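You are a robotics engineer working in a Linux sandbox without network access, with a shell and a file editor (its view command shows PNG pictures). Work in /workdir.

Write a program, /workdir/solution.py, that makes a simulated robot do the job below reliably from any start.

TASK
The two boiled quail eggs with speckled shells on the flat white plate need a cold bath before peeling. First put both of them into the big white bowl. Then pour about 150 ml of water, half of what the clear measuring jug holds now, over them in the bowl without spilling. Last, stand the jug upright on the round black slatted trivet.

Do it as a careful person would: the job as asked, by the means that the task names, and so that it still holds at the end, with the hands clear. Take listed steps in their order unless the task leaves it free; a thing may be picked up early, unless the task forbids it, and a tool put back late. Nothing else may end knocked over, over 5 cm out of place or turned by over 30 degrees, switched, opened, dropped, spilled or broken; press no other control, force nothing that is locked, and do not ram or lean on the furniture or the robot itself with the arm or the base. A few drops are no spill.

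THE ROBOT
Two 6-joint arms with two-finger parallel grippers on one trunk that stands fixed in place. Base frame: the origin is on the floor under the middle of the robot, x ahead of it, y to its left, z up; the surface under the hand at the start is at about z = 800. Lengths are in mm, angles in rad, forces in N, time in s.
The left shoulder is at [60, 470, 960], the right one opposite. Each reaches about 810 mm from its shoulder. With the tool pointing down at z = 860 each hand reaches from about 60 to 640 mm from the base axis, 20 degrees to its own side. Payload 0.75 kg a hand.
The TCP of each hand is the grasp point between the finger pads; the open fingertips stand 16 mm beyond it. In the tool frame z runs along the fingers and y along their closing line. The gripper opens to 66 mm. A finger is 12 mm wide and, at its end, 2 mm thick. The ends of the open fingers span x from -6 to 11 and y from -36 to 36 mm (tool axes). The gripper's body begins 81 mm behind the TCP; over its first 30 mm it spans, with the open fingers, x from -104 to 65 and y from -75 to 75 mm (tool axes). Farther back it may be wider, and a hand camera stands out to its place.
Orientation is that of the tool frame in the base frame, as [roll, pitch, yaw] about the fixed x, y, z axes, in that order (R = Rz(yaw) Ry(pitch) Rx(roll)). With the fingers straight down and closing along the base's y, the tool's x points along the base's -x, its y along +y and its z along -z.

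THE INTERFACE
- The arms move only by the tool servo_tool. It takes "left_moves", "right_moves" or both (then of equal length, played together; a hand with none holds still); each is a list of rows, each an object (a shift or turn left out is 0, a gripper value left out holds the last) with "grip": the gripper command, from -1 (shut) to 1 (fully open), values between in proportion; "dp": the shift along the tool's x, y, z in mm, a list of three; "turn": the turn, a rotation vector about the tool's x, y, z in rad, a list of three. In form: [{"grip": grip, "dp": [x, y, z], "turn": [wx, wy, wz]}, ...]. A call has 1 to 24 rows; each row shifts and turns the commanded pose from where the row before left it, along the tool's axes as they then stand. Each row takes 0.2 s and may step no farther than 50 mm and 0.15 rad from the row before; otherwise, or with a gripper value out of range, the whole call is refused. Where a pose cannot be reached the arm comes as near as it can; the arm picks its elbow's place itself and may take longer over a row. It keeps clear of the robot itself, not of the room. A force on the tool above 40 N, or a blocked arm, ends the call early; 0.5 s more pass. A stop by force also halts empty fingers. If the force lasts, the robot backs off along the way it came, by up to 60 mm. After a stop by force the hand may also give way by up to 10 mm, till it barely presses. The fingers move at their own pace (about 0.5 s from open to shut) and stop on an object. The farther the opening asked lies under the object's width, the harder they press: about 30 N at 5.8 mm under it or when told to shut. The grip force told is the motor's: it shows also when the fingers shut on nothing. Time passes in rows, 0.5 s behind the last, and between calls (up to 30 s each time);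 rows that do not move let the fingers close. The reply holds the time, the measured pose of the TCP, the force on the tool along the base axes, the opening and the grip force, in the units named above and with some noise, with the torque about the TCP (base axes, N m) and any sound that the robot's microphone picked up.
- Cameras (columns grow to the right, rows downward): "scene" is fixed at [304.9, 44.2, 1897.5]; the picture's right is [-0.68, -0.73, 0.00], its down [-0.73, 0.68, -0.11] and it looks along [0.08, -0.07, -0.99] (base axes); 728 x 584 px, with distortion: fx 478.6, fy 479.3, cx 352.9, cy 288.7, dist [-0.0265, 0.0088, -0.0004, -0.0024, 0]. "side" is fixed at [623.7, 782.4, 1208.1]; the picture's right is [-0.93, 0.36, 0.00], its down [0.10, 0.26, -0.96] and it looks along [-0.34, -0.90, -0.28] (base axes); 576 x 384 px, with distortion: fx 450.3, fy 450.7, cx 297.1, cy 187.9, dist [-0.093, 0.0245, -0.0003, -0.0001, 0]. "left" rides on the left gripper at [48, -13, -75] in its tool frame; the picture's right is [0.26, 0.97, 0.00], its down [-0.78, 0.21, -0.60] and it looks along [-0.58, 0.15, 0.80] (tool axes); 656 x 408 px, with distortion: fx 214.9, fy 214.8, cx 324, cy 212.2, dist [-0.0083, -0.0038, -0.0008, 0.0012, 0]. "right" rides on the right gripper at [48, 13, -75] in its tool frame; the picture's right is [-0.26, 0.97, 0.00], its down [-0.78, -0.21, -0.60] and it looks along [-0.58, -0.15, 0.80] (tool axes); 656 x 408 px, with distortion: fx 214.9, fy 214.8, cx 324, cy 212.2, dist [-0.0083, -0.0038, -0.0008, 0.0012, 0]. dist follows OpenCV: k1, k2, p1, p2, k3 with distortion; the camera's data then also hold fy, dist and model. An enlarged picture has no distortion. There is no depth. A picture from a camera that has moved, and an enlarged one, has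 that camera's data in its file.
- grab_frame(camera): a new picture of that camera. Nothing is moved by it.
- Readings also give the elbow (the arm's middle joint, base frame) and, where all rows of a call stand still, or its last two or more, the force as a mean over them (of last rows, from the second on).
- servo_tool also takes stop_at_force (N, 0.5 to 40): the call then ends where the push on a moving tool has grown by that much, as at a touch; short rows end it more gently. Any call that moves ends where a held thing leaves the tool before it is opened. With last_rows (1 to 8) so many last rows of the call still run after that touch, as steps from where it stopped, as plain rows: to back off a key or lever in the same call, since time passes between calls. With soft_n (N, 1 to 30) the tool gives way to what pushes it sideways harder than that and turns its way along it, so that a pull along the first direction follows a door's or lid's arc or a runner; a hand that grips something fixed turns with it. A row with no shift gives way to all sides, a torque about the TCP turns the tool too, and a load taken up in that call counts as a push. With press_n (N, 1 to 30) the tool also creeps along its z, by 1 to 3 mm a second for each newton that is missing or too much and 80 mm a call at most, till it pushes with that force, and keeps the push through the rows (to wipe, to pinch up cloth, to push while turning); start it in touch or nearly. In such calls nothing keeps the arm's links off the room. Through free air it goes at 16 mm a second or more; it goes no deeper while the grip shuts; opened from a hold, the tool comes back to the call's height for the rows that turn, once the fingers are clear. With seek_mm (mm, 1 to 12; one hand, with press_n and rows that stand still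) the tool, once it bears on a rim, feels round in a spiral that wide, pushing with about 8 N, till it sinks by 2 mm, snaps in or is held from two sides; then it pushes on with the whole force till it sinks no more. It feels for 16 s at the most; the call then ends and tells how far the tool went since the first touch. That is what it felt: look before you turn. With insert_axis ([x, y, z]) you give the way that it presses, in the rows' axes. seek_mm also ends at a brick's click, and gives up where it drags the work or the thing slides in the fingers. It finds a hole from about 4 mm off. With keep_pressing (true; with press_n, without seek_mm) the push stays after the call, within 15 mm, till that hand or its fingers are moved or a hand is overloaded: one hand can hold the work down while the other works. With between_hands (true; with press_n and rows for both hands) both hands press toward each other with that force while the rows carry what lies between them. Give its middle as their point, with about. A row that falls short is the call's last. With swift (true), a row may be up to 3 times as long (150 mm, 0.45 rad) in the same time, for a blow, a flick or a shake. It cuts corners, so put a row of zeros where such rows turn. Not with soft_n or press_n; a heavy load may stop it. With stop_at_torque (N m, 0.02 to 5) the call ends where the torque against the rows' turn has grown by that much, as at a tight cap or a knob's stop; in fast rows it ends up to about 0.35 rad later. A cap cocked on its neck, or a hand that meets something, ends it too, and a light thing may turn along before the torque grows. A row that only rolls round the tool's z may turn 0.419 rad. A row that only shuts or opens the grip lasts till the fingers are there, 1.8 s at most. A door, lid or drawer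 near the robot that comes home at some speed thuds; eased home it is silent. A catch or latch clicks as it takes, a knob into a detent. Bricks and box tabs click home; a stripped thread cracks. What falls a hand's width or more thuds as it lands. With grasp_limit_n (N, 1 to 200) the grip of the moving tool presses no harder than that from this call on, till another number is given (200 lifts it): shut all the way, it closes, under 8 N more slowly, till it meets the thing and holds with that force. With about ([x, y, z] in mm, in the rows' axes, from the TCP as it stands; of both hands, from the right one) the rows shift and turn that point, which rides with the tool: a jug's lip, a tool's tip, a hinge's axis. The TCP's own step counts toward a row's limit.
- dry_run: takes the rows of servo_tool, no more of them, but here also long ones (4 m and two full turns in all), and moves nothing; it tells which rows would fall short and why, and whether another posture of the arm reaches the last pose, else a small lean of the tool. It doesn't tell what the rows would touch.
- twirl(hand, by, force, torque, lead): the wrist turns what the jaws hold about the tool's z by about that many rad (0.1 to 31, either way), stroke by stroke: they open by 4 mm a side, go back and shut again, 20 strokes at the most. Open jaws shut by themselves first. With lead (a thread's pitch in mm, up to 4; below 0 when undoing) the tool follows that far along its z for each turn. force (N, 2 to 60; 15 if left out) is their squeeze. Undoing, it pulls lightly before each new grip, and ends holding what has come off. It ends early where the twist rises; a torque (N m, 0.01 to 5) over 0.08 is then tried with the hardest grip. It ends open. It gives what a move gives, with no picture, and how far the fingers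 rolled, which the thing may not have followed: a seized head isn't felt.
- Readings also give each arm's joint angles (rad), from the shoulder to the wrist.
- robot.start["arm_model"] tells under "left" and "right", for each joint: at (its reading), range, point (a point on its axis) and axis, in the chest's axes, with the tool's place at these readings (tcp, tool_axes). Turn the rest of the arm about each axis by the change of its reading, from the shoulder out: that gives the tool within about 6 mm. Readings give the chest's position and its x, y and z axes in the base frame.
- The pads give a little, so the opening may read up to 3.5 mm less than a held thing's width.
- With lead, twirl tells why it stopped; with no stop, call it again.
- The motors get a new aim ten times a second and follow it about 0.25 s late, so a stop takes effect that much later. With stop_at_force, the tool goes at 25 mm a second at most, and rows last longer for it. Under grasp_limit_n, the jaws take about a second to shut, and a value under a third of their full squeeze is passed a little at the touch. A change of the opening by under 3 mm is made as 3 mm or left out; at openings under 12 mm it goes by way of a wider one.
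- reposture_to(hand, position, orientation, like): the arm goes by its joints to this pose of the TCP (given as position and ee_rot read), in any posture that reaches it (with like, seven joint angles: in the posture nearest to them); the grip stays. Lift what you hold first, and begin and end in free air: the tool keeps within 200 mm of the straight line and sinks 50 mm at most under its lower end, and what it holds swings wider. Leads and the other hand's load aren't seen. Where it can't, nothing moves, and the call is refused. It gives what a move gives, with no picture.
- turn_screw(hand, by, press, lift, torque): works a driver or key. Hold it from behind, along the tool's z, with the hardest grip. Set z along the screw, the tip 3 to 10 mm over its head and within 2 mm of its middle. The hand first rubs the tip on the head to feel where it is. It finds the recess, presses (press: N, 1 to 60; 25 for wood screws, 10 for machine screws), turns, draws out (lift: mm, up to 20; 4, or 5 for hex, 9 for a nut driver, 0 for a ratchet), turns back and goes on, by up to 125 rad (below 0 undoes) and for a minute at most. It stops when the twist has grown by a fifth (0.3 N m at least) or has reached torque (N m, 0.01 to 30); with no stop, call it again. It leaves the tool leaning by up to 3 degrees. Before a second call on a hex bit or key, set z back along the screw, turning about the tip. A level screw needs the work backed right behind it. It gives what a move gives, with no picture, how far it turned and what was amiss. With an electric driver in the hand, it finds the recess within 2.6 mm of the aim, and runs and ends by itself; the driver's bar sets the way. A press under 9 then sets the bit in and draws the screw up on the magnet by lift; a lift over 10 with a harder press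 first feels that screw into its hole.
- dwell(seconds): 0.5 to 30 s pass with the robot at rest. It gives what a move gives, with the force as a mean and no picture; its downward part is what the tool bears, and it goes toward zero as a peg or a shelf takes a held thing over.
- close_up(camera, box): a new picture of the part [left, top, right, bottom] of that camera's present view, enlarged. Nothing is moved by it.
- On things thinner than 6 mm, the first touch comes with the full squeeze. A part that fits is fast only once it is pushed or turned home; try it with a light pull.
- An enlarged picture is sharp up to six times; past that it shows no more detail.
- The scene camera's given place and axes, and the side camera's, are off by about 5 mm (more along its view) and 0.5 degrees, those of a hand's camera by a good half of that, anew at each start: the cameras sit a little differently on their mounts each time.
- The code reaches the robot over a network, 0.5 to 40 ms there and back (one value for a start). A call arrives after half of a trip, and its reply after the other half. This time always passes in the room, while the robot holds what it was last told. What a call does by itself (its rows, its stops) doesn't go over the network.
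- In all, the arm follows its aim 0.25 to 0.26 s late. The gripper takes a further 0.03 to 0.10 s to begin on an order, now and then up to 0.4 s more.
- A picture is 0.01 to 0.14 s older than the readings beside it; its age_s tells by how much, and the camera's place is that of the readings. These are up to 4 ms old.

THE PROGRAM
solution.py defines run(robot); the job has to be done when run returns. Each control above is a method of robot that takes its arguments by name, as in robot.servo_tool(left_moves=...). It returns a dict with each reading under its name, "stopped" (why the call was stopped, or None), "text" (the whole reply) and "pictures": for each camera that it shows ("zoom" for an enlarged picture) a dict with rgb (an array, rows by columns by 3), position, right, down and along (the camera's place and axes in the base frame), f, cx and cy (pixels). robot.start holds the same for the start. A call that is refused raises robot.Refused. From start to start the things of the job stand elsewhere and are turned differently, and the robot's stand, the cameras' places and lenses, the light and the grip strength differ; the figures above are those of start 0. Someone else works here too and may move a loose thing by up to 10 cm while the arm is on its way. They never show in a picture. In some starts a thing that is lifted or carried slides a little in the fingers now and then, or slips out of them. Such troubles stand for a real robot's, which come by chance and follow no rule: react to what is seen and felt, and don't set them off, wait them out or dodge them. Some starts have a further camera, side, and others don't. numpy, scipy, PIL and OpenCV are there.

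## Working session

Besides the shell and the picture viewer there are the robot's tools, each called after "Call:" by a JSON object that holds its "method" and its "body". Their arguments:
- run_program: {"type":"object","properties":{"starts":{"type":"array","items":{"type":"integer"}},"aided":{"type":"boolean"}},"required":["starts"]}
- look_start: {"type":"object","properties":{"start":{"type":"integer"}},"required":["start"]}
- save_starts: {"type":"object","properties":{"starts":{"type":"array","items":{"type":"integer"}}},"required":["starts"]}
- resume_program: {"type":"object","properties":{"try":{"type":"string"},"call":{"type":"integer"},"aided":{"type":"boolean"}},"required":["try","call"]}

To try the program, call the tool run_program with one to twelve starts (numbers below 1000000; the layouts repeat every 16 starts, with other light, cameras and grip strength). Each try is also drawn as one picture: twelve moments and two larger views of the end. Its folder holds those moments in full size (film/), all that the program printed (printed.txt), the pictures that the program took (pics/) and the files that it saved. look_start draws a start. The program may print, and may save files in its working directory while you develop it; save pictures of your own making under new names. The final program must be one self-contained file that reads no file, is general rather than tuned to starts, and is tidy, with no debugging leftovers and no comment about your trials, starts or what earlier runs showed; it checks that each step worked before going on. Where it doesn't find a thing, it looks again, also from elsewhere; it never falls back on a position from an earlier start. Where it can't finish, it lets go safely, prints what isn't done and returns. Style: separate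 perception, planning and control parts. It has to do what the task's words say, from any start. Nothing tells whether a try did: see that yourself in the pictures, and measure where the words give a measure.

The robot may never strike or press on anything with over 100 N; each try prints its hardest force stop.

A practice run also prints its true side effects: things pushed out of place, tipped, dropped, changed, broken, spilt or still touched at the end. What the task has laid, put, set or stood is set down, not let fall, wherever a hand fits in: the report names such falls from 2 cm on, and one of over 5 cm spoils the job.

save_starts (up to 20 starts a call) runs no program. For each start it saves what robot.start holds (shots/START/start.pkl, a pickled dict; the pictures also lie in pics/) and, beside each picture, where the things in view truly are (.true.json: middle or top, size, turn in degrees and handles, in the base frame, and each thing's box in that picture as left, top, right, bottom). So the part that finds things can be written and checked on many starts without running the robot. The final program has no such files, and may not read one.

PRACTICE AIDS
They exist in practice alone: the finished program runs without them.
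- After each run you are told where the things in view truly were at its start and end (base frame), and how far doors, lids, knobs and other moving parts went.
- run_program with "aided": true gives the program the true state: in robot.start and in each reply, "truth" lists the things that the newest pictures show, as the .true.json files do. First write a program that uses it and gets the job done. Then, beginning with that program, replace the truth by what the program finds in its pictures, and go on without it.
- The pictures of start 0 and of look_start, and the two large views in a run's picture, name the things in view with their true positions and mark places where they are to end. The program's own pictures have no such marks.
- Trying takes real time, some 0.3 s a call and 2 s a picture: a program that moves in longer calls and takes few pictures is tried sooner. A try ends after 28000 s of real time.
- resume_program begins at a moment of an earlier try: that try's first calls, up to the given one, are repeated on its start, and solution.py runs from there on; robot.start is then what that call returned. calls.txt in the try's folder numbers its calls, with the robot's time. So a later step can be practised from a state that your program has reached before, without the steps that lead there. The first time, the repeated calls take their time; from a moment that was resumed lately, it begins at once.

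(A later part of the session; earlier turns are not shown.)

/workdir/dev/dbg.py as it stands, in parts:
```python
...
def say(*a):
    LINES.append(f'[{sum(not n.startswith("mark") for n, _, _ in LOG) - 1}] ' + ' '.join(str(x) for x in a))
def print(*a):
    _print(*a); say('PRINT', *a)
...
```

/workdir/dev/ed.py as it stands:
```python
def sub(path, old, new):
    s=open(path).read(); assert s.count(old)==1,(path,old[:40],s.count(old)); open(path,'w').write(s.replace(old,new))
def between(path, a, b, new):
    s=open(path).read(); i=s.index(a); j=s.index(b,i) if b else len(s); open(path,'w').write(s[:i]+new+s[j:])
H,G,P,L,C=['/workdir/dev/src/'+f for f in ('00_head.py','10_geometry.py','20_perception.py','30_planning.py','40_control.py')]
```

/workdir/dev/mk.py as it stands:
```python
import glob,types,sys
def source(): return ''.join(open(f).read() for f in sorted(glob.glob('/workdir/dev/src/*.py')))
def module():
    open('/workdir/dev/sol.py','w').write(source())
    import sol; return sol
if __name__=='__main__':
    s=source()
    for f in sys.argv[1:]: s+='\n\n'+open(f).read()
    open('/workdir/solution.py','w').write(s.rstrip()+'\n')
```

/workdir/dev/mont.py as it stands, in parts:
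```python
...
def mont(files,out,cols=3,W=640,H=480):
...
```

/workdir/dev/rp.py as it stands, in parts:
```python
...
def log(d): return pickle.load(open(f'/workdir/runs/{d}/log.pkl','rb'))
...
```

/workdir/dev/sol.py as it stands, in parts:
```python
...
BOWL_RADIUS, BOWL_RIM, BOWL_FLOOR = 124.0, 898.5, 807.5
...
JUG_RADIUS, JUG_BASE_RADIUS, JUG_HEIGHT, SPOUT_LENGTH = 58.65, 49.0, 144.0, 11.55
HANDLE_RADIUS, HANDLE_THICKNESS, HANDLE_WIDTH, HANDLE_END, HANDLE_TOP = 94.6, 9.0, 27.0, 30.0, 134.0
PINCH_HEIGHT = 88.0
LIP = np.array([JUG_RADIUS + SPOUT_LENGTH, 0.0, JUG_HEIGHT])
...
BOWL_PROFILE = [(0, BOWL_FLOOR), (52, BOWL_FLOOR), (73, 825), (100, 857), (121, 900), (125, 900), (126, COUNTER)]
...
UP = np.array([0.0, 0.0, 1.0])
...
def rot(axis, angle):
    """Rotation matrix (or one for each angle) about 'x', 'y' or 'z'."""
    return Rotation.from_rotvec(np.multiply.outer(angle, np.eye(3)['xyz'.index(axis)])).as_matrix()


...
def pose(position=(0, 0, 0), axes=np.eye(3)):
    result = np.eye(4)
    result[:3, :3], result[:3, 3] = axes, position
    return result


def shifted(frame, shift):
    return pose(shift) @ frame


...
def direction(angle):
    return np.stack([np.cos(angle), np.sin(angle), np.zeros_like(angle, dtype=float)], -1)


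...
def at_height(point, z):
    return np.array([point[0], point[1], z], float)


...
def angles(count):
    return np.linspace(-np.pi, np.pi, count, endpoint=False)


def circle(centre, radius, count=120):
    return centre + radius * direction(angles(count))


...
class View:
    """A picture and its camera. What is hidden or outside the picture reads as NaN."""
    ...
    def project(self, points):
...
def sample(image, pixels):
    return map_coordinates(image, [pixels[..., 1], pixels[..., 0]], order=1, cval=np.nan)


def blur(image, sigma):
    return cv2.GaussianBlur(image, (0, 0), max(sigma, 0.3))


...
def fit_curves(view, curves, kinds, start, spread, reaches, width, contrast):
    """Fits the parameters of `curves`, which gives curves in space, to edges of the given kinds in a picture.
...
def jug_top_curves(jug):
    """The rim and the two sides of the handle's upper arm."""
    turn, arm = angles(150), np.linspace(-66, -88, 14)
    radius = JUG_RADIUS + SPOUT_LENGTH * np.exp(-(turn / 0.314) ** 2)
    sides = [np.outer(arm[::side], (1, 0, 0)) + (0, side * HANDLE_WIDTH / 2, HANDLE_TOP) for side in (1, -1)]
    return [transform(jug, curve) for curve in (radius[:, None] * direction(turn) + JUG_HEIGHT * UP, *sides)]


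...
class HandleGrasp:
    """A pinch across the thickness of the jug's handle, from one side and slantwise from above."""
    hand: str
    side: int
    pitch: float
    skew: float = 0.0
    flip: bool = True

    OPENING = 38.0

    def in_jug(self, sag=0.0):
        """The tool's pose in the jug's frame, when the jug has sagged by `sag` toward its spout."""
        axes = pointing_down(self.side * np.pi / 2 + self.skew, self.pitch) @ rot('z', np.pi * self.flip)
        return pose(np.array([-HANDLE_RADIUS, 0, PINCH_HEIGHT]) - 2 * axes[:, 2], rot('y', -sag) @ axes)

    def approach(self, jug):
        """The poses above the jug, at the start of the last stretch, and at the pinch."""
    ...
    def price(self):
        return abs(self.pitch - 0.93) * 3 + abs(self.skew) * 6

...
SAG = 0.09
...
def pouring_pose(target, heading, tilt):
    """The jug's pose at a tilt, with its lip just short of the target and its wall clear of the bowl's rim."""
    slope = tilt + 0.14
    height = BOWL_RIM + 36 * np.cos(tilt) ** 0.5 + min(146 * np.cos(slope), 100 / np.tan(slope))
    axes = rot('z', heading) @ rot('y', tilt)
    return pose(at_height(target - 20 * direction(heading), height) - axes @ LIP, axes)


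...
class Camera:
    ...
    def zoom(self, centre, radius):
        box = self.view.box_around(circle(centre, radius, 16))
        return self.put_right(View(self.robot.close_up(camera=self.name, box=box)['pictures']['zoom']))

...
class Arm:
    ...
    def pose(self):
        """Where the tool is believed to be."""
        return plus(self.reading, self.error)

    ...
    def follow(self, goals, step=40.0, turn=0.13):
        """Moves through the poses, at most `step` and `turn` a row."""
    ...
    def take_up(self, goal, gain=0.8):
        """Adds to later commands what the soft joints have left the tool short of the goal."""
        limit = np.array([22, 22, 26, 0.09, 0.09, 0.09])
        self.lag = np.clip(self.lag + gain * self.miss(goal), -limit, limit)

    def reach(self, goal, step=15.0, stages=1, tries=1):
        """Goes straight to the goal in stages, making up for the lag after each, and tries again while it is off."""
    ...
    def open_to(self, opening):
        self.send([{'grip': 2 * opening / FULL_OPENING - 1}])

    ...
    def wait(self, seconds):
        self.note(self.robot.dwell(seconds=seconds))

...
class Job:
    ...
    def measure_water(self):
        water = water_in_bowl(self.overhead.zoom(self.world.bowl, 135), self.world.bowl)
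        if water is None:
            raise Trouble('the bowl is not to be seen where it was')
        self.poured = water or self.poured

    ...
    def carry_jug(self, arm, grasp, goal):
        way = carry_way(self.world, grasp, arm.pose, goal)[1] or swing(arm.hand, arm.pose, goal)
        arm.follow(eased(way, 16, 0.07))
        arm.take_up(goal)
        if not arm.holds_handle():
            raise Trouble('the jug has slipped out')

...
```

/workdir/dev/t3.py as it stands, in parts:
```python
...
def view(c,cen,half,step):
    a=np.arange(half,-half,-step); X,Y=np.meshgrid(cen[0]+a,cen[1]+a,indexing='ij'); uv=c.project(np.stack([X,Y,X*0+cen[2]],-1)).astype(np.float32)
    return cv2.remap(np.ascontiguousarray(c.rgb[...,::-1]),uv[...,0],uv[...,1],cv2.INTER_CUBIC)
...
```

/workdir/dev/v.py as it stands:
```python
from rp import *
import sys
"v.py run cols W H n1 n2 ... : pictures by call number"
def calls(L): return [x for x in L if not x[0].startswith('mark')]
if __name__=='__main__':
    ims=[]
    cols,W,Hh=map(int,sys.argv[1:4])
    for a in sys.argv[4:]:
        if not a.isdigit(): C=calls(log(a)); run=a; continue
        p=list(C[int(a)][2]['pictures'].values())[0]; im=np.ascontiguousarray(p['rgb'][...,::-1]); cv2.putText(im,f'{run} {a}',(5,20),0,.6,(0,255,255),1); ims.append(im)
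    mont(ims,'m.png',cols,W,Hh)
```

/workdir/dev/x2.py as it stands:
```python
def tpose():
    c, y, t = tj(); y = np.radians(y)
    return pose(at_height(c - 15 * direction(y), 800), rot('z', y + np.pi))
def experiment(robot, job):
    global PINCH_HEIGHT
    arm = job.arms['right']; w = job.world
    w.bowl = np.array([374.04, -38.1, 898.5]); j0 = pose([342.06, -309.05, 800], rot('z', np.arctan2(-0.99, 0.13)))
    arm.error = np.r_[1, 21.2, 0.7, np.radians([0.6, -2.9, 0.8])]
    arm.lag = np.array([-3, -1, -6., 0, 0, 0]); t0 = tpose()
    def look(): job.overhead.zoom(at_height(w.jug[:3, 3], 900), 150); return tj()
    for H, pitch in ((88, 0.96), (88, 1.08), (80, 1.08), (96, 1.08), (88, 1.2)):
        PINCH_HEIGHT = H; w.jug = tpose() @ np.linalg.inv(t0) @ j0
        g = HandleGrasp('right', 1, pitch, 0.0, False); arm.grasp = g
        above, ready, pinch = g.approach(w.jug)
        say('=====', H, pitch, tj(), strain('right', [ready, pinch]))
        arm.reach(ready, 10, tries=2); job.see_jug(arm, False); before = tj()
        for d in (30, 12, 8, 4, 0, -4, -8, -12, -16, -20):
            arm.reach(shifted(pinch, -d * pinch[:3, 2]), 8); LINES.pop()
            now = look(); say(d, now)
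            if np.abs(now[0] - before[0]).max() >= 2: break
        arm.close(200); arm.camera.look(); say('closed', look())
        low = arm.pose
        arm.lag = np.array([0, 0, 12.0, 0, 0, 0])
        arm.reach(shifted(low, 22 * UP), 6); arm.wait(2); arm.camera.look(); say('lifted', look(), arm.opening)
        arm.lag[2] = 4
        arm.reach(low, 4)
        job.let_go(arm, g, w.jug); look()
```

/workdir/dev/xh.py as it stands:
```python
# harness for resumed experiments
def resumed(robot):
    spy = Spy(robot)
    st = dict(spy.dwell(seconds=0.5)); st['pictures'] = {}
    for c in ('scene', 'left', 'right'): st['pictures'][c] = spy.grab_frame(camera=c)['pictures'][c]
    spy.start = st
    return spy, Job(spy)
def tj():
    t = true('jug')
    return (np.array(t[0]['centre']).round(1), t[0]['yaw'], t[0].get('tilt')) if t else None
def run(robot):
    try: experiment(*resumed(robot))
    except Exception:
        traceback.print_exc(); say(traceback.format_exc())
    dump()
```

```bash
cd /workdir/dev; grep -v "reach\|content" ../runs/014_start7/trace.txt | cut -c1-170
```

```text
[4] ===== 88 0.96 (array([ 336., -295.,  872.]), 100.0, 0) 0
[7]   error right [ 1.2 23.5 -3.3] [-0.3 -2.5  0.7] at [ 275. -220.  915.]
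[9] 30 (array([ 336., -295.,  872.]), 100.0, 0)
[11] 12 (array([ 336., -295.,  872.]), 100.0, 0)
[13] 8 (array([ 337., -295.,  872.]), 100.0, 0)
[15] 4 (array([ 338., -295.,  873.]), 99.0, 0)
[17]   closed 9.2
[19] closed (array([ 338., -294.,  873.]), 98.0, 0)
[23] lifted (array([ 340., -295.,  881.]), 102.0, 8) 9.2
[24]   let go at [ 342. -309.  800.] lag [ 2. -3. -0.] | jug off [ 4. -1.  4.] tilt true 2 bel 6.0 dyaw 3
[29] ===== 88 1.08 (array([ 346., -284.,  872.]), 102.0, 0) 0
[32]   error right [-0.9 25.5 -3.5] [-0.  -2.   0.6] at [ 280. -210.  919.]
[34] 30 (array([ 346., -284.,  872.]), 102.0, 0)
[36] 12 (array([ 346., -284.,  872.]), 102.0, 0)
[38] 8 (array([ 346., -284.,  872.]), 102.0, 0)
[40] 4 (array([ 346., -284.,  872.]), 102.0, 0)
[42] 0 (array([ 347., -284.,  873.]), 101.0, 0)
[44] -4 (array([ 350., -285.,  873.]), 99.0, 0)
[46]   closed 9.8
[48] closed (array([ 351., -284.,  872.]), 99.0, 0)
[52] lifted (array([ 355., -286.,  884.]), 104.0, 7) 9.8
[53]   let go at [ 353. -298.  800.] lag [ 3. -4.  0.] | jug off [-0. -2.  8.] tilt true 2 bel 5.7 dyaw 3
[58] ===== 80 1.08 (array([ 359., -271.,  872.]), 105.0, 0) 0
[61]   error right [-3.3 27.1 -4.2] [-0.4 -1.5  0.5] at [ 288. -202.  911.]
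[63] 30 (array([ 359., -271.,  872.]), 105.0, 0)
[65] 12 (array([ 359., -271.,  872.]), 105.0, 0)
[67] 8 (array([ 359., -271.,  872.]), 105.0, 0)
[69] 4 (array([ 359., -271.,  872.]), 105.0, 0)
[71] 0 (array([ 361., -271.,  873.]), 104.0, 0)
[73]   closed 9.8
[75] closed (array([ 362., -271.,  873.]), 104.0, 0)
[79] lifted (array([ 360., -275.,  885.]), 105.0, 4) 9.7
[80]   let go at [ 366. -284.  800.] lag [ 3. -3.  0.] | jug off [-3. -3.  5.] tilt true 2 bel 5.5 dyaw 1
[85] ===== 96 1.08 (array([ 367., -260.,  872.]), 108.0, 0) 0
[88]   error right [-3.3 26.1 -5.5] [-0.1 -2.2  0.1] at [ 297. -197.  928.]
[90] 30 (array([ 367., -260.,  872.]), 108.0, 0)
[92] 12 (array([ 367., -260.,  872.]), 108.0, 0)
[94] 8 (array([ 367., -260.,  872.]), 108.0, 0)
[96] 4 (array([ 367., -260.,  872.]), 108.0, 0)
[98] 0 (array([ 369., -260.,  873.]), 107.0, 0)
[100]   closed 9.7
[102] closed (array([ 369., -260.,  873.]), 106.0, 0)
[106] lifted (array([ 371., -260.,  883.]), 110.0, 5) 9.9
[107]   let go at [ 375. -273.  800.] lag [ 2. -4. -0.] | jug off [ 0. -3.  4.] tilt true 3 bel 5.1 dyaw 4
[112] ===== 88 1.2 (array([ 377., -247.,  872.]), 111.0, 0) 0.10636159743383466
[115]   error right [-6.5 27.7 -5.9] [-0.2 -1.4  0.4] at [ 297. -186.  915.]
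[117] 30 (array([ 377., -247.,  872.]), 111.0, 0)
[119] 12 (array([ 377., -247.,  872.]), 111.0, 0)
[121] 8 (array([ 377., -247.,  872.]), 111.0, 0)
[123] 4 (array([ 377., -247.,  872.]), 111.0, 0)
[125] 0 (array([ 378., -247.,  873.]), 110.0, 0)
[127] -4 (array([ 380., -247.,  873.]), 109.0, 0)
[129]   closed 9.9
[131] closed (array([ 381., -247.,  872.]), 108.0, 0)
[135] lifted (array([ 380., -250.,  885.]), 110.0, 3) 9.7
[136]   let go at [ 386. -260.  800.] lag [ 3. -2.  1.] | jug off [-4. -4.  6.] tilt true 2 bel 4.2 dyaw 1
```

```bash
cd /workdir/dev; python - <<'E'
from ed import *
sub('x2.py',"for H, pitch in ((88, 0.96), (88, 1.08), (80, 1.08), (96, 1.08), (88, 1.2)):\n","for H, pitch, op in ((88, 0.96, 28), (88, 1.08, 28), (88, 0.87, 28), (95, 0.96, 28), (88, 1.2, 28), (88, 1.08, 22)):\n        HandleGrasp.OPENING = op; arm.open_to(op)\n")
sub('x2.py',"say('=====', H, pitch,","say('=====', H, pitch, op,")
sub('x2.py',"        arm.lag[2] = 4\n        arm.reach(low, 4)\n","        arm.lag[2] = 4\n        low = shifted(low, at_height(t0[:3, 3] - tpose()[:3, 3], 0) + (-4, -8, 0)); arm.reach(shifted(low, 22 * UP), 4)\n        arm.reach(low, 4)\n")
E
python mk.py dbg.py xh.py x2.py
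```

```text
(no output)
```

Call:
{"method": "resume_program", "body": {"try": "011_start7", "call": 67, "aided": true}}

```text
start 7: the program ran to its end; ended at 245 s after 206 calls; force stops 0; side effects: none; picture: runs/015_start7/film.png
truly, at the start (base frame, mm): quail egg middle [379.0, 195.0, 819.0], turned -173.0 degrees; serving bowl middle [370.0, -40.0, 850.0], turned -90.0 degrees; quail egg middle [327.0, 177.0, 819.0], turned -141.0 degrees; measuring jug middle [336.0, -295.0, 872.0], turned 100.0 degrees; trivet middle [598.0, -108.0, 809.0], turned -1.0 degrees; side plate middle [380.0, 200.0, 810.0], turned -90.0 degrees; right burner knob middle [539.0, 332.0, 851.0], turned to 0.0 degrees (shut 0.0, open 160.0); cup of peas middle [530.0, -340.0, 838.0], turned -90.0 degrees
truly, at the end (base frame, mm): quail egg middle [388.0, -71.0, 821.0], turned -63.0 degrees; serving bowl middle [370.0, -40.0, 850.0], turned -90.0 degrees; quail egg middle [352.0, -61.0, 821.0], turned 125.0 degrees; measuring jug middle [335.0, -292.0, 872.0], turned 122.0 degrees; trivet middle [598.0, -108.0, 809.0], turned -1.0 degrees; cup of peas middle [530.0, -340.0, 838.0], turned -90.0 degrees
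truly, parts that move: right burner knob turns from 0 (shut) to 160 (open) degrees: 0 at the start, 0 to 0 on the way, 0 at the end
```

```bash
cd /workdir/dev; grep -v "reach\|content\|let go" ../runs/015_start7/trace.txt | cut -c1-170 | sed 's/array//; s/\. */ /g' | awk '{k=$3 $4 $5 $6 $7 $8; if (k!=p || $2 !~ /^-?[0-9]+$/) print; p=k}'
```

```text
[5] ===== 88 0 96 28 (([ 336 , -295 ,  872 ]), 100 0, 0) 0
[8]   error right [-0 5 23 4 -1 4] [ 0 2 -2 7  1 ] at [ 274 -219 918 ]
[10] 30 (([ 336 , -295 ,  872 ]), 100 0, 0)
[20] -4 (([ 340 , -294 ,  872 ]), 100 0, 0)
[22]   closed 9 8
[24] closed (([ 341 , -294 ,  872 ]), 99 0, 0)
[28] lifted (([ 338 , -297 ,  889 ]), 100 0, 2) 9 7
[36] ===== 88 1 08 28 (([ 340 , -293 ,  872 ]), 102 0, 0) 0
[39]   error right [-2 7 24 8 -2 9] [ 0 1 -2 1 1] at [ 274 -221 919 ]
[41] 30 (([ 340 , -293 ,  872 ]), 102 0, 0)
[51] -4 (([ 341 , -292 ,  873 ]), 102 0, 0)
[53] -8 (([ 344 , -292 ,  872 ]), 101 0, 0)
[55]   closed 9 7
[57] closed (([ 344 , -293 ,  873 ]), 101 0, 0)
[61] lifted (([ 343 , -296 ,  887 ]), 102 0, 4) 9 8
[69] ===== 88 0 87 28 (([ 337 , -292 ,  872 ]), 104 0, 0) 0
[72]   error right [ 0 21 1 5] [ 0 5 -2 6  1 ] at [ 280 -226 935 ]
[74] 30 (([ 337 , -292 ,  872 ]), 104 0, 0)
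[86] -8 (([ 339 , -291 ,  872 ]), 103 0, 0)
[88]   closed 9 7
[90] closed (([ 340 , -288 ,  872 ]), 104 0, 0)
[94] lifted (([ 340 , -291 ,  888 ]), 106 0, 3) 9 5
[102] ===== 95 0 96 28 (([ 338 , -294 ,  872 ]), 110 0, 0) 0
[105]   error right [-1 9 22 7  0 1] [ 0 7 -2 1  1 1] at [ 266 -230 933 ]
[107] 30 (([ 338 , -294 ,  872 ]), 110 0, 0)
[119] -8 (([ 339 , -294 ,  872 ]), 110 0, 0)
[121] -12 (([ 341 , -293 ,  872 ]), 110 0, 0)
[123]   closed 9 5
[125] closed (([ 342 , -291 ,  872 ]), 110 0, 0)
[129] lifted (([ 343 , -293 ,  887 ]), 112 0, 4) 9 7
[137] ===== 88 1 2 28 (([ 337 , -292 ,  872 ]), 114 0, 0) 0 6546321503358864
[140]   error right [-8 4 25 7  0 1] [ 0 7 -0 8  1 1] at [ 249 -233 914 ]
[142] 30 (([ 337 , -292 ,  872 ]), 114 0, 0)
[156] -12 (([ 338 , -291 ,  872 ]), 114 0, 0)
[158] -16 (([ 342 , -290 ,  872 ]), 113 0, 0)
[160]   closed 8 5
[162] closed (([ 343 , -290 ,  873 ]), 113 0, 0)
[166] lifted (([ 343 , -291 ,  884 ]), 116 0, 6) 8 8
[174] ===== 88 1 08 22 (([ 335 , -294 ,  872 ]), 117 0, 0) 0 24842405848998173
[177]   error right [-7 3 24 2 -4 5] [ 0 1 -1 5  1 1] at [ 256 -244 915 ]
[179] 30 (([ 335 , -294 ,  872 ]), 117 0, 0)
[191] -8 (([ 338 , -293 ,  873 ]), 117 0, 0)
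[193]   closed 9 5
[195] closed (([ 339 , -293 ,  873 ]), 117 0, 0)
[199] lifted (([ 338 , -295 ,  886 ]), 119 0, 6) 9 7
```

```bash
cd /workdir/dev; python - <<'E'
from ed import *
sub(L,"OPENING = 38.0","OPENING = 28.0")
sub(L,"abs(self.pitch - 0.93) * 3","abs(self.pitch - 0.98) * 3")
sub(H,"HANDLE_END, HANDLE_TOP = 94.6, 9.0, 27.0, 30.0, 134.0\nPINCH_HEIGHT = 88.0","HANDLE_END = 94.6, 9.0, 27.0, 30.0\nHANDLE_TOP, HANDLE_TOP_WIDTH, PINCH_HEIGHT = 132.0, 22.0, 88.0")
sub(P,"side * HANDLE_WIDTH / 2, HANDLE_TOP)","side * HANDLE_TOP_WIDTH / 2, HANDLE_TOP)")
E
cat > x3.py <<'E'
def setup15(job):
    arm = job.arms['right']; w = job.world
    w.bowl = np.array([360, 14, 898.5]); w.plate = np.array([369, 256, 818.5]); w.trivet = np.array([619, -33, 818.])
    arm.error = np.r_[-9.1, 6.6, 0.4, np.radians([0.1, 1.2, 3.3])]
    g = HandleGrasp('right', -1, 0.96, 0.0, False); arm.grasp = g
    return arm, w, g, np.radians(105)
def experiment(robot, job):
    arm, w, g, heading = setup15(job)
    at = lambda t: pouring_pose(w.bowl, heading, t) @ g.in_jug(SAG)
    job.carry_jug(arm, g, at(0)); job.measure_water()
    for a in (0, .3, .6):
        arm.follow([at(t) for t in np.linspace(a, a + .3, 7)[1:]]); arm.take_up(at(a + .3))
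    arm.follow([at(.94), at(.98)])
    for t in np.arange(1.0, 1.25, 0.02):
        say('TILT', round(t, 3)); arm.follow([at(t)])
        for s in (1, 2, 3, 5):
            arm.wait(s); job.measure_water()
E
python mk.py dbg.py xh.py x3.py
```

```text
(no output)
```

Call:
{"method": "resume_program", "body": {"try": "011_start15", "call": 74, "aided": true}}

```text
start 15: the program ran to its end; ended at 299 s after 127 calls; force stops 0; side effects: jug tipped; jug is still touched; picture: runs/016_start15/film.png
truly, at the start (base frame, mm): quail egg middle [415.0, 275.0, 819.0], turned -144.0 degrees; serving bowl middle [370.0, 10.0, 850.0], turned -90.0 degrees; quail egg middle [358.0, 301.0, 819.0], turned 112.0 degrees; measuring jug middle [365.0, -242.0, 872.0], turned -146.0 degrees; trivet middle [628.0, -37.0, 809.0], turned -7.0 degrees; side plate middle [380.0, 250.0, 810.0], turned -90.0 degrees; cup of peas middle [530.0, -290.0, 838.0], turned -90.0 degrees; right burner knob middle [539.0, 382.0, 851.0], turned to 0.0 degrees (shut 0.0, open 160.0)
truly, at the end (base frame, mm): quail egg middle [357.0, 22.0, 821.0], turned -57.0 degrees; serving bowl middle [370.0, 10.0, 850.0], turned -90.0 degrees; quail egg middle [380.0, -26.0, 821.0], turned 117.0 degrees; measuring jug middle [411.0, -95.0, 1002.0], turned -76.0 degrees; trivet middle [628.0, -37.0, 809.0], turned -7.0 degrees; cup of peas middle [530.0, -290.0, 838.0], turned -90.0 degrees; cup of sweetcorn middle [655.0, -335.0, 838.0], turned -90.0 degrees
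truly, parts that move: right burner knob turns from 0 (shut) to 160 (open) degrees: 0 at the start, 0 to 0 on the way, 0 at the end
```

```bash
cd /workdir/dev; sed 's/| jug off.*tilt//' ../runs/016_start15/trace.txt | cut -c1-170 | tr '\n' ' ' | sed 's/\[[0-9]*\] TILT/\nTILT/g; s/   */ /g'
```

```text
[6] water 0 true 8 bel 1.2 dyaw -1 
TILT 1.0 [13] water 0 true 61 bel 57.2 dyaw -1 [15] water 0 true 61 bel 57.2 dyaw -1 [17] water 0 true 61 bel 57.2 dyaw -1 [19] water 0 true 61 bel 57.1 dyaw -0 
TILT 1.02 [22] water 0 true 62 bel 58.4 dyaw -1 [24] water 0 true 62 bel 58.5 dyaw -1 [26] water 68 true 62 bel 58.5 dyaw -1 [28] water 69 true 61 bel 58.5 dyaw -1 
TILT 1.04 [31] water 71 true 62 bel 59.2 dyaw -1 [33] water 75 true 62 bel 59.2 dyaw -1 [35] water 77 true 62 bel 59.2 dyaw -1 [37] water 79 true 62 bel 59.2 dyaw -1 
TILT 1.06 [40] water 84 true 63 bel 60.6 dyaw -1 [42] water 90 true 63 bel 60.7 dyaw -1 [44] water 93 true 63 bel 60.7 dyaw -1 [46] water 97 true 63 bel 60.8 dyaw -1 
TILT 1.08 [49] water 98 true 64 bel 61.5 dyaw -1 [51] water 101 true 64 bel 61.4 dyaw -1 [53] water 103 true 63 bel 61.4 dyaw -1 [55] water 103 true 63 bel 61.4 dyaw -1 
TILT 1.1 [58] water 111 true 65 bel 62.8 dyaw -1 [60] water 117 true 65 bel 62.8 dyaw -1 [62] water 118 true 65 bel 62.8 dyaw -1 [64] water 120 true 64 bel 62.8 dyaw -0 
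TILT 1.12 [67] water 125 true 66 bel 63.9 dyaw 0 [69] water 129 true 65 bel 63.9 dyaw 0 [71] water 132 true 65 bel 63.8 dyaw 0 [73] water 133 true 65 bel 63.8 dyaw 0 
TILT 1.14 [76] water 137 true 66 bel 64.9 dyaw -0 [78] water 143 true 66 bel 64.9 dyaw 0 [80] water 147 true 66 bel 64.9 dyaw 0 [82] water 152 true 66 bel 64.9 dyaw 0 
TILT 1.16 [85] water 162 true 68 bel 66.3 dyaw -0 [87] water 169 true 68 bel 66.2 dyaw -0 [89] water 173 true 68 bel 66.2 dyaw -0 [91] water 180 true 68 bel 66.2 dyaw 0 
TILT 1.18 [94] water 187 true 69 bel 67.2 dyaw 1 [96] water 193 true 69 bel 67.2 dyaw 1 [98] water 198 true 68 bel 67.2 dyaw -0 [100] water 203 true 68 bel 67.2 dyaw 0 
TILT 1.2 [103] water 212 true 70 bel 68.5 dyaw 1 [105] water 216 true 70 bel 68.4 dyaw 1 [107] water 224 true 70 bel 68.5 dyaw 1 [109] water 229 true 70 bel 68.4 dyaw 1 
TILT 1.22 [112] water 229 true 71 bel 69.4 dyaw 1 [114] water 232 true 71 bel 69.8 dyaw 1 [116] water 234 true 71 bel 69.7 dyaw 1 [118] water 240 true 71 bel 69.7 dyaw 1 
TILT 1.24 [121] water 243 true 72 bel 70.6 dyaw 1 [123] water 245 true 72 bel 70.6 dyaw 1 [125] water 249 true 72 bel 70.6 dyaw 1 [127] water 253 true 72 bel 70.6 dyaw 1 
```

```bash
cd /workdir/dev; python - <<'E'
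from v import *
ims=[]
for run,ns in (('016_start15',(24,26,40,55,76,91,103,127)),('011_start15',(96,111,114,117))):
    C=calls(log(run))
    for n in ns:
        im=np.ascontiguousarray(C[n][2]['pictures']['zoom']['rgb'][...,::-1]); h,w=im.shape[:2]; im=im[int(h*.12):int(h*.88),int(w*.2):int(w*.8)].copy(); cv2.putText(im,f'{run} {n}',(5,20),0,.6,(0,0,255),1); ims.append(im)
print(h,w)
mont(ims,'m.png',4,480,480)
E
```

```text
581 728
```

View /workdir/dev/m.png

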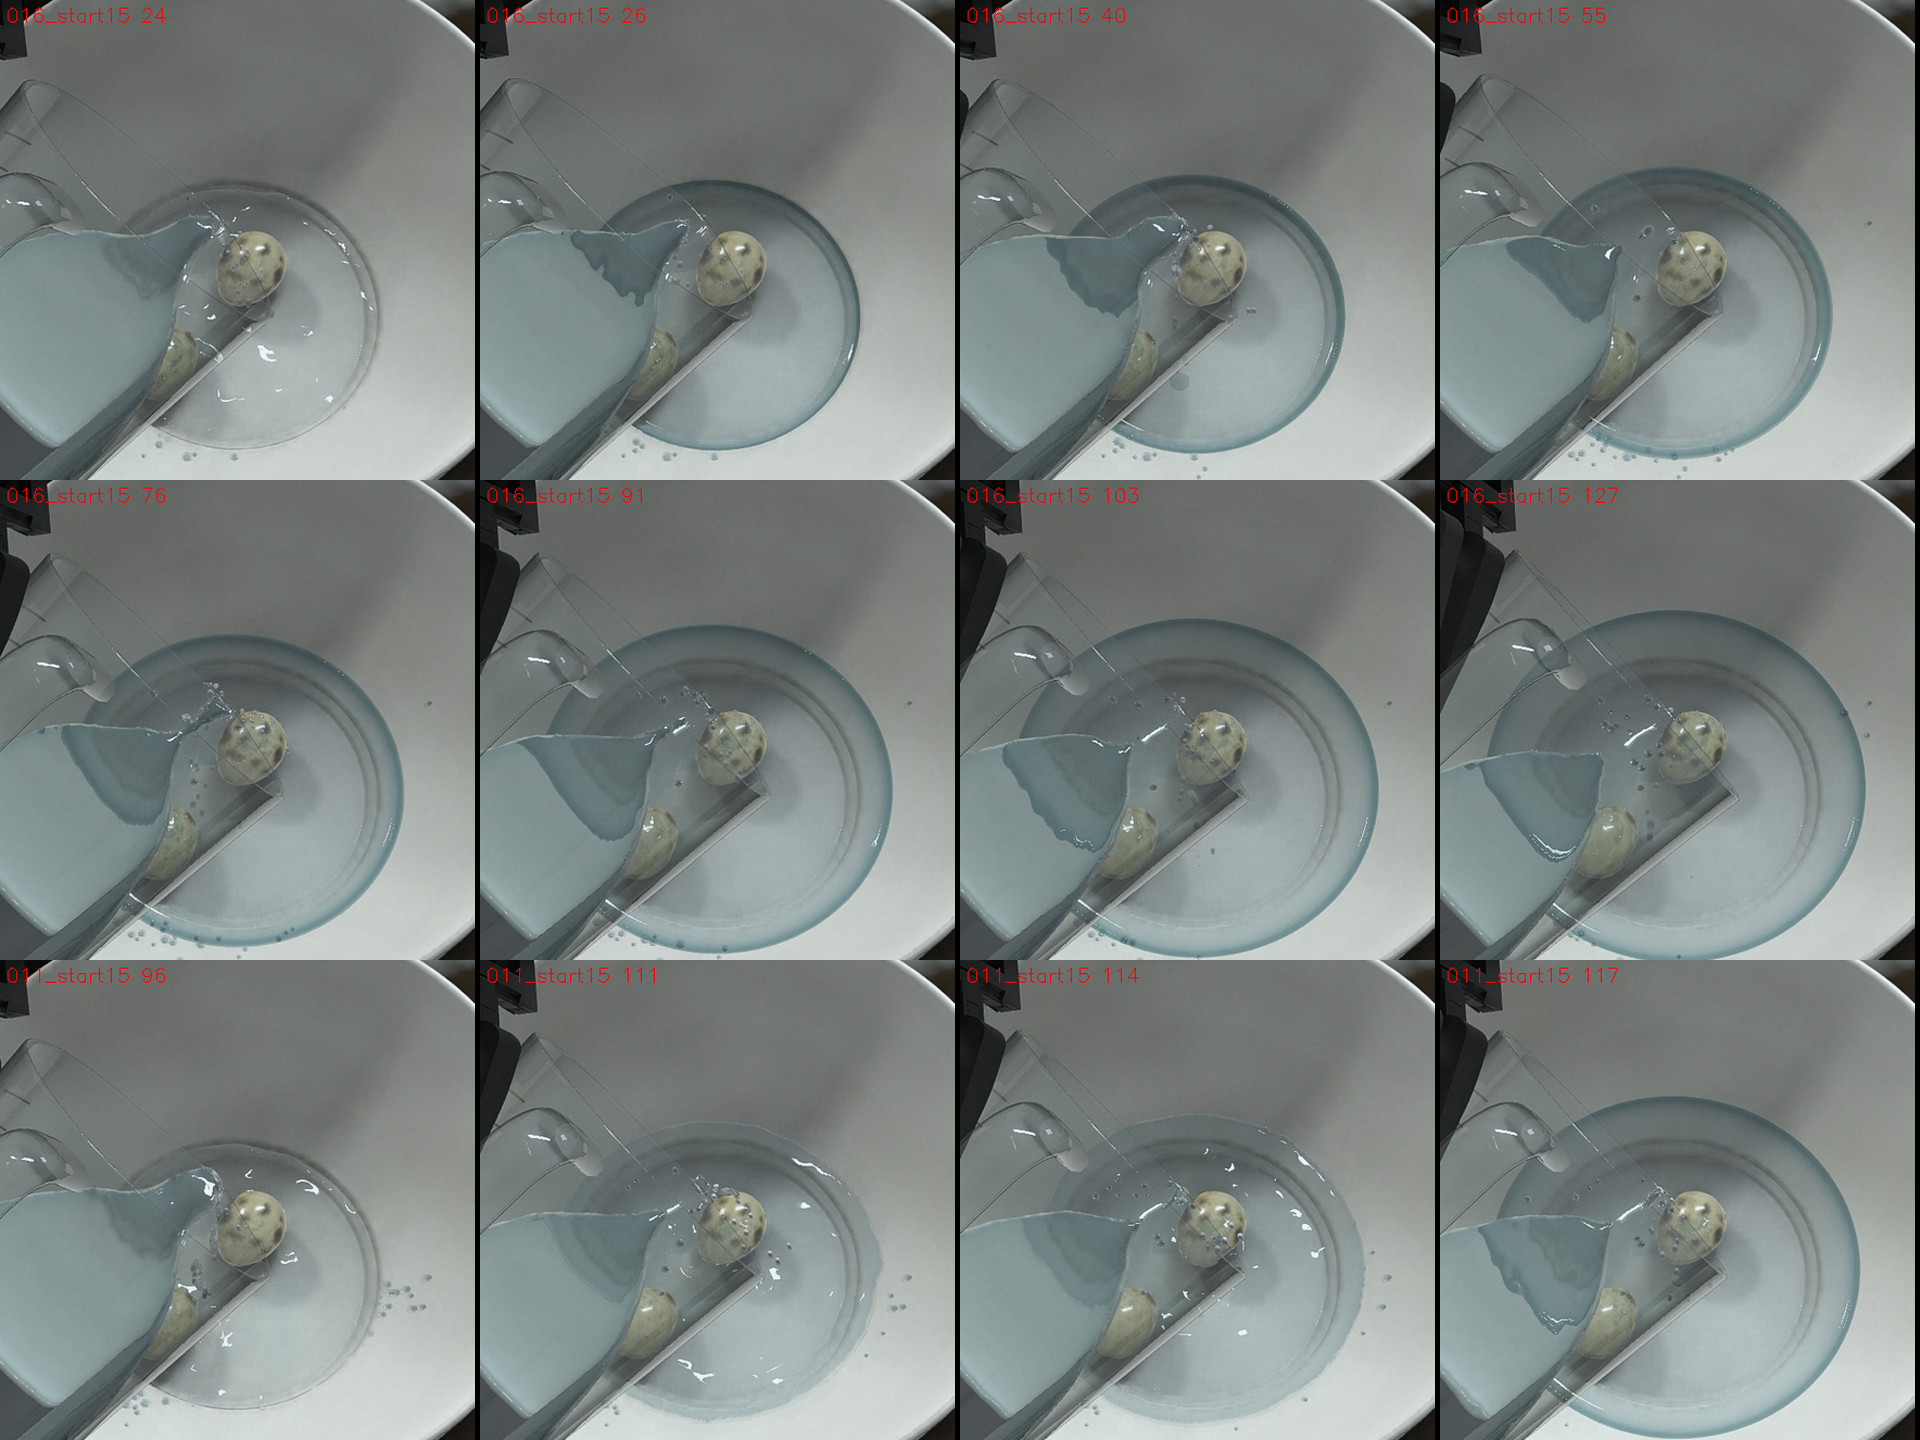

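```bash
cd /workdir/dev; cat > x4.py <<'E'
def experiment(robot, job):
    arm, w, g, heading = setup15(job)
    at = lambda t, c=w.bowl: pouring_pose(c, heading, t) @ g.in_jug(SAG)
    t0 = np.arccos((arm.pose @ np.linalg.inv(g.in_jug(SAG)))[2, 2])
    arm.follow([at(t) for t in np.linspace(t0, 0, 20)[1:]]); arm.wait(2); job.measure_water(); arm.camera.look()
    c = w.bowl + (30, -250, 0)
    arm.follow([at(0, c)], 15); job.overhead.look(); job.measure_water()
    try:
        for t in np.arange(0.1, 1.85, 0.1):
            arm.follow([shifted(pose(at_height(c, 900) - (rot('z', heading) @ rot('y', t)) @ LIP, rot('z', heading) @ rot('y', t)), (0, 0, max(0, 170 * np.cos(t)))) @ g.in_jug(SAG)])
    except Trouble as e: say(e)
    arm.wait(15); job.overhead.zoom(c, 200); say(tj())
E
python mk.py dbg.py xh.py x3.py x4.py
```

```text
(no output)
```

Call:
{"method": "resume_program", "body": {"try": "016_start15", "call": 81, "aided": true}}

```text
start 15: the program ran to its end; ended at 151 s after 31 calls; force stops 0; side effects: jug tipped; spilled 299 ml or g; jug is still touched; something was spilt; picture: runs/017_start15/film.png
truly, at the start (base frame, mm): quail egg middle [415.0, 275.0, 819.0], turned -144.0 degrees; serving bowl middle [370.0, 10.0, 850.0], turned -90.0 degrees; quail egg middle [358.0, 301.0, 819.0], turned 112.0 degrees; measuring jug middle [365.0, -242.0, 872.0], turned -146.0 degrees; trivet middle [628.0, -37.0, 809.0], turned -7.0 degrees; side plate middle [380.0, 250.0, 810.0], turned -90.0 degrees; cup of peas middle [530.0, -290.0, 838.0], turned -90.0 degrees; right burner knob middle [539.0, 382.0, 851.0], turned to 0.0 degrees (shut 0.0, open 160.0)
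truly, at the end (base frame, mm): quail egg middle [357.0, 22.0, 821.0], turned -57.0 degrees; serving bowl middle [370.0, 10.0, 850.0], turned -90.0 degrees; quail egg middle [380.0, -26.0, 821.0], turned 117.0 degrees; measuring jug middle [418.0, -285.0, 1010.0], turned 102.0 degrees; trivet middle [628.0, -37.0, 809.0], turned -7.0 degrees; cup of peas middle [530.0, -290.0, 838.0], turned -90.0 degrees; cup of sweetcorn middle [655.0, -335.0, 838.0], turned -90.0 degrees
truly, parts that move: right burner knob turns from 0 (shut) to 160 (open) degrees: 0 at the start, 0 to 0 on the way, 0 at the end
```

```bash
cd /workdir/dev; cat ../runs/017_start15/trace.txt | cut -c1-170
```

```text
[7]   water 0  | jug off [19. -1. -3.] tilt true 7 bel 0.8 dyaw -1
[11]   water 0  | jug off [21. -5. -7.] tilt true 8 bel 1.1 dyaw -2
[31] (array([ 418., -285., 1010.]), 102.0, 102)
```

```bash
cd /workdir/dev; wc -l ../runs/016_start15/calls.txt; sed -n '72,84p;152,158p' ../runs/016_start15/calls.txt | tr '\n' ';'
```

```text
201 ../runs/016_start15/calls.txt
72 96.9 s dwell;73 99.3 s servo_tool;74 101.2 s servo_tool;75 102.2 s dwell;76 102.3 s grab_frame;77 102.3 s grab_frame;78 102.4 s grab_frame;79 107.1 s servo_tool;80 107.2 s close_up;81 109.0 s servo_tool;82 110.7 s servo_tool;83 112.4 s servo_tool;84 113.4 s servo_tool;152 218.5 s close_up;153 222.1 s dwell;154 222.1 s close_up;155 227.7 s dwell;156 227.8 s close_up;157 228.6 s servo_tool;158 230.1 s dwell;
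```

Call:
{"method": "resume_program", "body": {"try": "016_start15", "call": 155, "aided": true}}

```text
start 15: the program ran to its end; ended at 269 s after 31 calls; force stops 0; side effects: jug tipped; spilled 163 ml or g; jug is still touched; something was spilt; picture: runs/018_start15/film.png
truly, at the start (base frame, mm): quail egg middle [415.0, 275.0, 819.0], turned -144.0 degrees; serving bowl middle [370.0, 10.0, 850.0], turned -90.0 degrees; quail egg middle [358.0, 301.0, 819.0], turned 112.0 degrees; measuring jug middle [365.0, -242.0, 872.0], turned -146.0 degrees; trivet middle [628.0, -37.0, 809.0], turned -7.0 degrees; side plate middle [380.0, 250.0, 810.0], turned -90.0 degrees; cup of peas middle [530.0, -290.0, 838.0], turned -90.0 degrees; right burner knob middle [539.0, 382.0, 851.0], turned to 0.0 degrees (shut 0.0, open 160.0)
truly, at the end (base frame, mm): quail egg middle [357.0, 22.0, 821.0], turned -57.0 degrees; serving bowl middle [370.0, 10.0, 850.0], turned -90.0 degrees; quail egg middle [380.0, -26.0, 821.0], turned 117.0 degrees; measuring jug middle [423.0, -288.0, 1001.0], turned 100.0 degrees; trivet middle [628.0, -37.0, 809.0], turned -7.0 degrees; cup of peas middle [530.0, -290.0, 838.0], turned -90.0 degrees; cup of sweetcorn middle [655.0, -335.0, 838.0], turned -90.0 degrees
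truly, parts that move: right burner knob turns from 0 (shut) to 160 (open) degrees: 0 at the start, 0 to 0 on the way, 0 at the end
```

Call:
{"method": "resume_program", "body": {"try": "016_start15", "call": 182, "aided": true}}

```text
start 15: the program ran to its end; ended at 312 s after 31 calls; force stops 0; side effects: jug tipped; spilled 115 ml or g; jug is still touched; something was spilt; picture: runs/019_start15/film.png
truly, at the start (base frame, mm): quail egg middle [415.0, 275.0, 819.0], turned -144.0 degrees; serving bowl middle [370.0, 10.0, 850.0], turned -90.0 degrees; quail egg middle [358.0, 301.0, 819.0], turned 112.0 degrees; measuring jug middle [365.0, -242.0, 872.0], turned -146.0 degrees; trivet middle [628.0, -37.0, 809.0], turned -7.0 degrees; side plate middle [380.0, 250.0, 810.0], turned -90.0 degrees; cup of peas middle [530.0, -290.0, 838.0], turned -90.0 degrees; right burner knob middle [539.0, 382.0, 851.0], turned to 0.0 degrees (shut 0.0, open 160.0)
truly, at the end (base frame, mm): quail egg middle [357.0, 22.0, 821.0], turned -57.0 degrees; serving bowl middle [370.0, 10.0, 850.0], turned -90.0 degrees; quail egg middle [380.0, -26.0, 821.0], turned 117.0 degrees; measuring jug middle [422.0, -287.0, 999.0], turned 97.0 degrees; trivet middle [628.0, -37.0, 809.0], turned -7.0 degrees; cup of peas middle [530.0, -290.0, 838.0], turned -90.0 degrees; cup of sweetcorn middle [655.0, -335.0, 838.0], turned -90.0 degrees
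truly, parts that move: right burner knob turns from 0 (shut) to 160 (open) degrees: 0 at the start, 0 to 0 on the way, 0 at the end
```

Call:
{"method": "resume_program", "body": {"try": "016_start15", "call": 128, "aided": true}}

```text
start 15: the program ran to its end; ended at 227 s after 31 calls; force stops 0; side effects: jug tipped; spilled 208 ml or g; jug is still touched; something was spilt; picture: runs/020_start15/film.png
truly, at the start (base frame, mm): quail egg middle [415.0, 275.0, 819.0], turned -144.0 degrees; serving bowl middle [370.0, 10.0, 850.0], turned -90.0 degrees; quail egg middle [358.0, 301.0, 819.0], turned 112.0 degrees; measuring jug middle [365.0, -242.0, 872.0], turned -146.0 degrees; trivet middle [628.0, -37.0, 809.0], turned -7.0 degrees; side plate middle [380.0, 250.0, 810.0], turned -90.0 degrees; cup of peas middle [530.0, -290.0, 838.0], turned -90.0 degrees; right burner knob middle [539.0, 382.0, 851.0], turned to 0.0 degrees (shut 0.0, open 160.0)
truly, at the end (base frame, mm): quail egg middle [357.0, 22.0, 821.0], turned -57.0 degrees; serving bowl middle [370.0, 10.0, 850.0], turned -90.0 degrees; quail egg middle [380.0, -26.0, 821.0], turned 117.0 degrees; measuring jug middle [422.0, -288.0, 1000.0], turned 98.0 degrees; trivet middle [628.0, -37.0, 809.0], turned -7.0 degrees; cup of peas middle [530.0, -290.0, 838.0], turned -90.0 degrees; cup of sweetcorn middle [655.0, -335.0, 838.0], turned -90.0 degrees
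truly, parts that move: right burner knob turns from 0 (shut) to 160 (open) degrees: 0 at the start, 0 to 0 on the way, 0 at the end
```

```bash
cd /workdir/dev; cat ../runs/01[89]_start15/trace.txt ../runs/020_start15/trace.txt| cut -c1-170
```

```text
[7]   water 153  | jug off [18.  0.  0.] tilt true 5 bel 2.1 dyaw -1
[11]   water 152  | jug off [21. -4. -4.] tilt true 5 bel 0.8 dyaw -1
[31] (array([ 423., -288., 1001.]), 100.0, 103)
[7]   water 228  | jug off [18. -0.  0.] tilt true 5 bel 1.8 dyaw -1
[11]   water 227  | jug off [21. -4. -2.] tilt true 5 bel 0.5 dyaw -1
[31] (array([ 422., -287.,  999.]), 97.0, 104)
[7]   water 102  | jug off [19. -0. -1.] tilt true 6 bel 2.7 dyaw -1
[11]   water 100  | jug off [21. -4. -5.] tilt true 6 bel 0.7 dyaw -2
[31] (array([ 422., -288., 1000.]), 98.0, 103)
```

```bash
cd /workdir/dev; cat > w2.py <<'E'
from v import *
from sol import *
def waters(run):
    L=log(run); k=-1
    for i,(n,kw,r) in enumerate(L):
        k+=not n.startswith('mark')
        if n=='mark:water' and i+1<len(L): yield k+1,View(L[i+1][2]['pictures']['zoom']),kw['bowl']
def prof(view,bowl):
    fit = fit_curves(view, lambda v: [circle(bowl + v, BOWL_RADIUS)], ['drop'], (0, 0, 0), (8, 8, 15), (8, 5, 3, 3), 1.2, 0.2)
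    middle = bowl + fit.values
    radii = np.arange(46, 96, 0.25)
    depth = BOWL_RIM - np.interp(radii, *np.transpose(BOWL_PROFILE))
    pixels = view.project(middle + radii[:, None] * direction(angles(180))[:, None] - depth[:, None] * UP)
    tone, cyan = sample(view.tone, pixels), sample(blur(view.cyan, 1.0), pixels)
    ok=tone[:, radii > 60].min(1) > np.nanpercentile(tone, 90) - 0.9
    return radii,cyan,tone,ok,fit
if __name__=='__main__':
  for run,ns in (('011_start15',(81,90,93,96,99,102,105,108,111,114,117,145)),('011_start0',None),('016_start15',(19,22,24,26,55,82))):
    for k,v,b in waters(run):
        if ns and k not in ns: continue
        r,c,t,ok,fit=prof(v,b); m=np.median(c[ok]-c[ok][:,-40:].mean(1,keepdims=True),0)
        print(run[4:],k,ok.sum(),' '.join(f'{x*1000:3.0f}' for x in m[16:140:4]))
E
python w2.py
```

```text
start15 81 173   6   6   5   4   2  -2  -1  -1  -1  -1  -1  -0   1   2   1   1   1   1   1   1   1   1   1   1   1   1   1   1   1   1   1
start15 90 171   6   6   5   5   3  -0  -0  -0  -1  -1  -1   0   1   1   1   1   1   2   2   1   1   1   1   1   1   1   0   0   0   1   1
start15 93 171  21  20  20  19  15   6   2   0  -0  -1  -1  -0   1   1   1   2   2   2   2   1   1   1   1   1   1   1   1   1   1   0   0
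start15 96 172  31  31  32  30  28  24  24  23  19   4   0   0   1   2   2   2   2   2   2   2   1   1   1   1   1   1   1   1   0   0   0
start15 99 169  44  44  42  41  39  36  33  32  31  20   7   2   2   2   2   2   2   2   1   1   1   1   1   1   1   1   1   1   0   0   0
start15 102 171  53  51  52  51  51  50  46  45  42  35  32  15   6   2   2   2   2   2   2   2   1   1   1   1   1   1   1   0   0   1   0
start15 105 172  48  49  49  50  48  47  44  44  44  44  43  42  43  32  12   9   3   2   2   2   1   1   1   1   1   1   0   1   1   0   0
start15 108 171  52  51  49  49  47  47  47  48  49  48  47  43  43  46  34  15   7   6   2   2   1   1   1   1   1   1   1   1   0   1   1
start15 111 171  51  50  49  48  48  47  47  48  48  48  48  46  44  43  44  40  25   8   2   1   1   1   1   1   1   1   1   1   1   1   0
start15 114 171  51  51  50  49  48  48  46  46  46  47  47  48  50  50  48  48  48  48  34  10   3   1   1   1   1   1   1   1   1   1   0
start15 117 165  45  46  46  44  43  42  41  41  42  43  43  46  48  50  51  53  56  58  63  68  74  85 100 123 111  26   6   2   1   1   1
start15 145 179  44  44  43  43  42  41  41  41  42  43  43  45  47  49  52  54  58  61  67  74  84 101 126 149 154  71   8   3   1   1  -0
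start0 78 180   3   3   4   4   2   1   1   2   1  -2  -1   1   1   1   1   0   1   1   0   0   1   1   1   1   1   1   1   1   1   1   1
start0 83 180   5   6   8   7   5   4   5   5   5   1   2   3   3   3   3   3   3   3   3   2   2   2   2   2   2   2   2   2   1   1   1
start0 86 180   5   6   7   8   5   4   5   5   5   1   2   4   3   3   3   3   3   3   3   3   2   2   2   2   2   2   2   2   2   2   1
start0 89 179   5   6   8   8   6   5   6   6   5   2   3   4   4   3   3   3   3   3   3   3   3   2   2   2   2   2   2   2   2   1   1
start0 92 179   5   6   7   8   6   5   6   6   6   2   3   4   4   4   4   4   4   3   3   3   3   2   2   2   2   2   2   2   1   1   1
start0 95 175   6   7   8   8   6   5   6   7   6   3   3   4   4   4   4   4   4   3   3   3   3   3   2   2   2   2   2   2   2   1   1
start0 98 167   8   9  10  10   8   6   7   7   6   3   3   4   4   4   4   4   3   3   3   3   3   3   2   2   2   2   2   2   2   2   2
start0 101 165  21  21  22  22  18  12   9   8   7   3   3   4   4   4   4   4   3   3   4   3   3   2   2   2   2   2   2   2   2   2   2
start0 104 162  36  36  37  38  37  36  37  35  28  15   6   5   5   4   4   4   4   4   3   3   3   3   3   2   2   2   2   2   2   2   2
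start0 107 161  48  49  50  51  49  48  48  48  45  32  16   8   6   5   5   5   4   4   4   3   3   3   2   3   3   2   2   2   2   2   1
start0 110 157  51  52  52  53  52  50  51  54  55  55  54  48  27  11   6   4   4   4   4   4   3   3   3   2   2   2   2   2   2   2   2
start0 113 156  53  53  53  53  51  50  50  51  51  49  50  54  57  54  35  17   8   6   4   4   4   2   2   2   2   2   2   1   2   1   1
start0 116 148  54  54  55  55  53  52  53  54  52  49  50  52  54  56  59  59  39  17   7   4   3   2   2   2   2   2   2   2   1   1   1
start0 119 143  54  55  55  56  54  53  54  55  52  49  49  51  52  54  55  57  60  60  43  18   5   3   2   2   2   1   1   2   1   1   1
start0 122 143  55  56  56  57  55  54  54  54  53  49  49  50  51  53  54  56  58  61  56  33  10   4   2   2   2   2   2   1   1   1   1
start0 125 141  45  45  47  48  46  46  47  51  52  50  49  50  50  50  52  53  55  58  62  68  76  90 109 138 165 127  32   4   1   1   1
start0 154 180  43  44  45  46  45  44  46  48  47  46  46  48  48  49  49  51  55  60  65  72  81  94 111 136 164 127  33   2   1   1   1
start15 19 170  22  22  20  20  15   7   2   1   0  -0  -2  -0   1   2   2   2   1   1   1   1   1   1   1   1   1   1   1   1   1   1   0
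start15 22 168  26  24  23  22  18  15   5   1   1  -1  -2  -1   1   2   2   2   1   1   1   1   1   1   1   1   1   1   1   1   0   1   0
start15 24 170  29  28  27  26  22  20  18  14   5   1  -1  -0   1   2   2   2   2   1   1   2   1   1   1   1   1   0   1   0   1   1   1
start15 26 140  60  63  64  66  67  71  76  78  74  35  12   5   3   3   2   2   2   2   2   1   2   2   1   2   1   1   1   1   1   1   1
start15 55 150  52  53  54  54  54  54  56  61  67  73  83  96 105  85  49  15   5   3   2   2   1   1   2   2   1   1   1   1   1   1   0
start15 82 150  50  50  49  48  49  50  50  50  51  53  53  56  61  67  72  80  94 107 121  86  33   9   3   1   1   1   1   1   1   1   1
```

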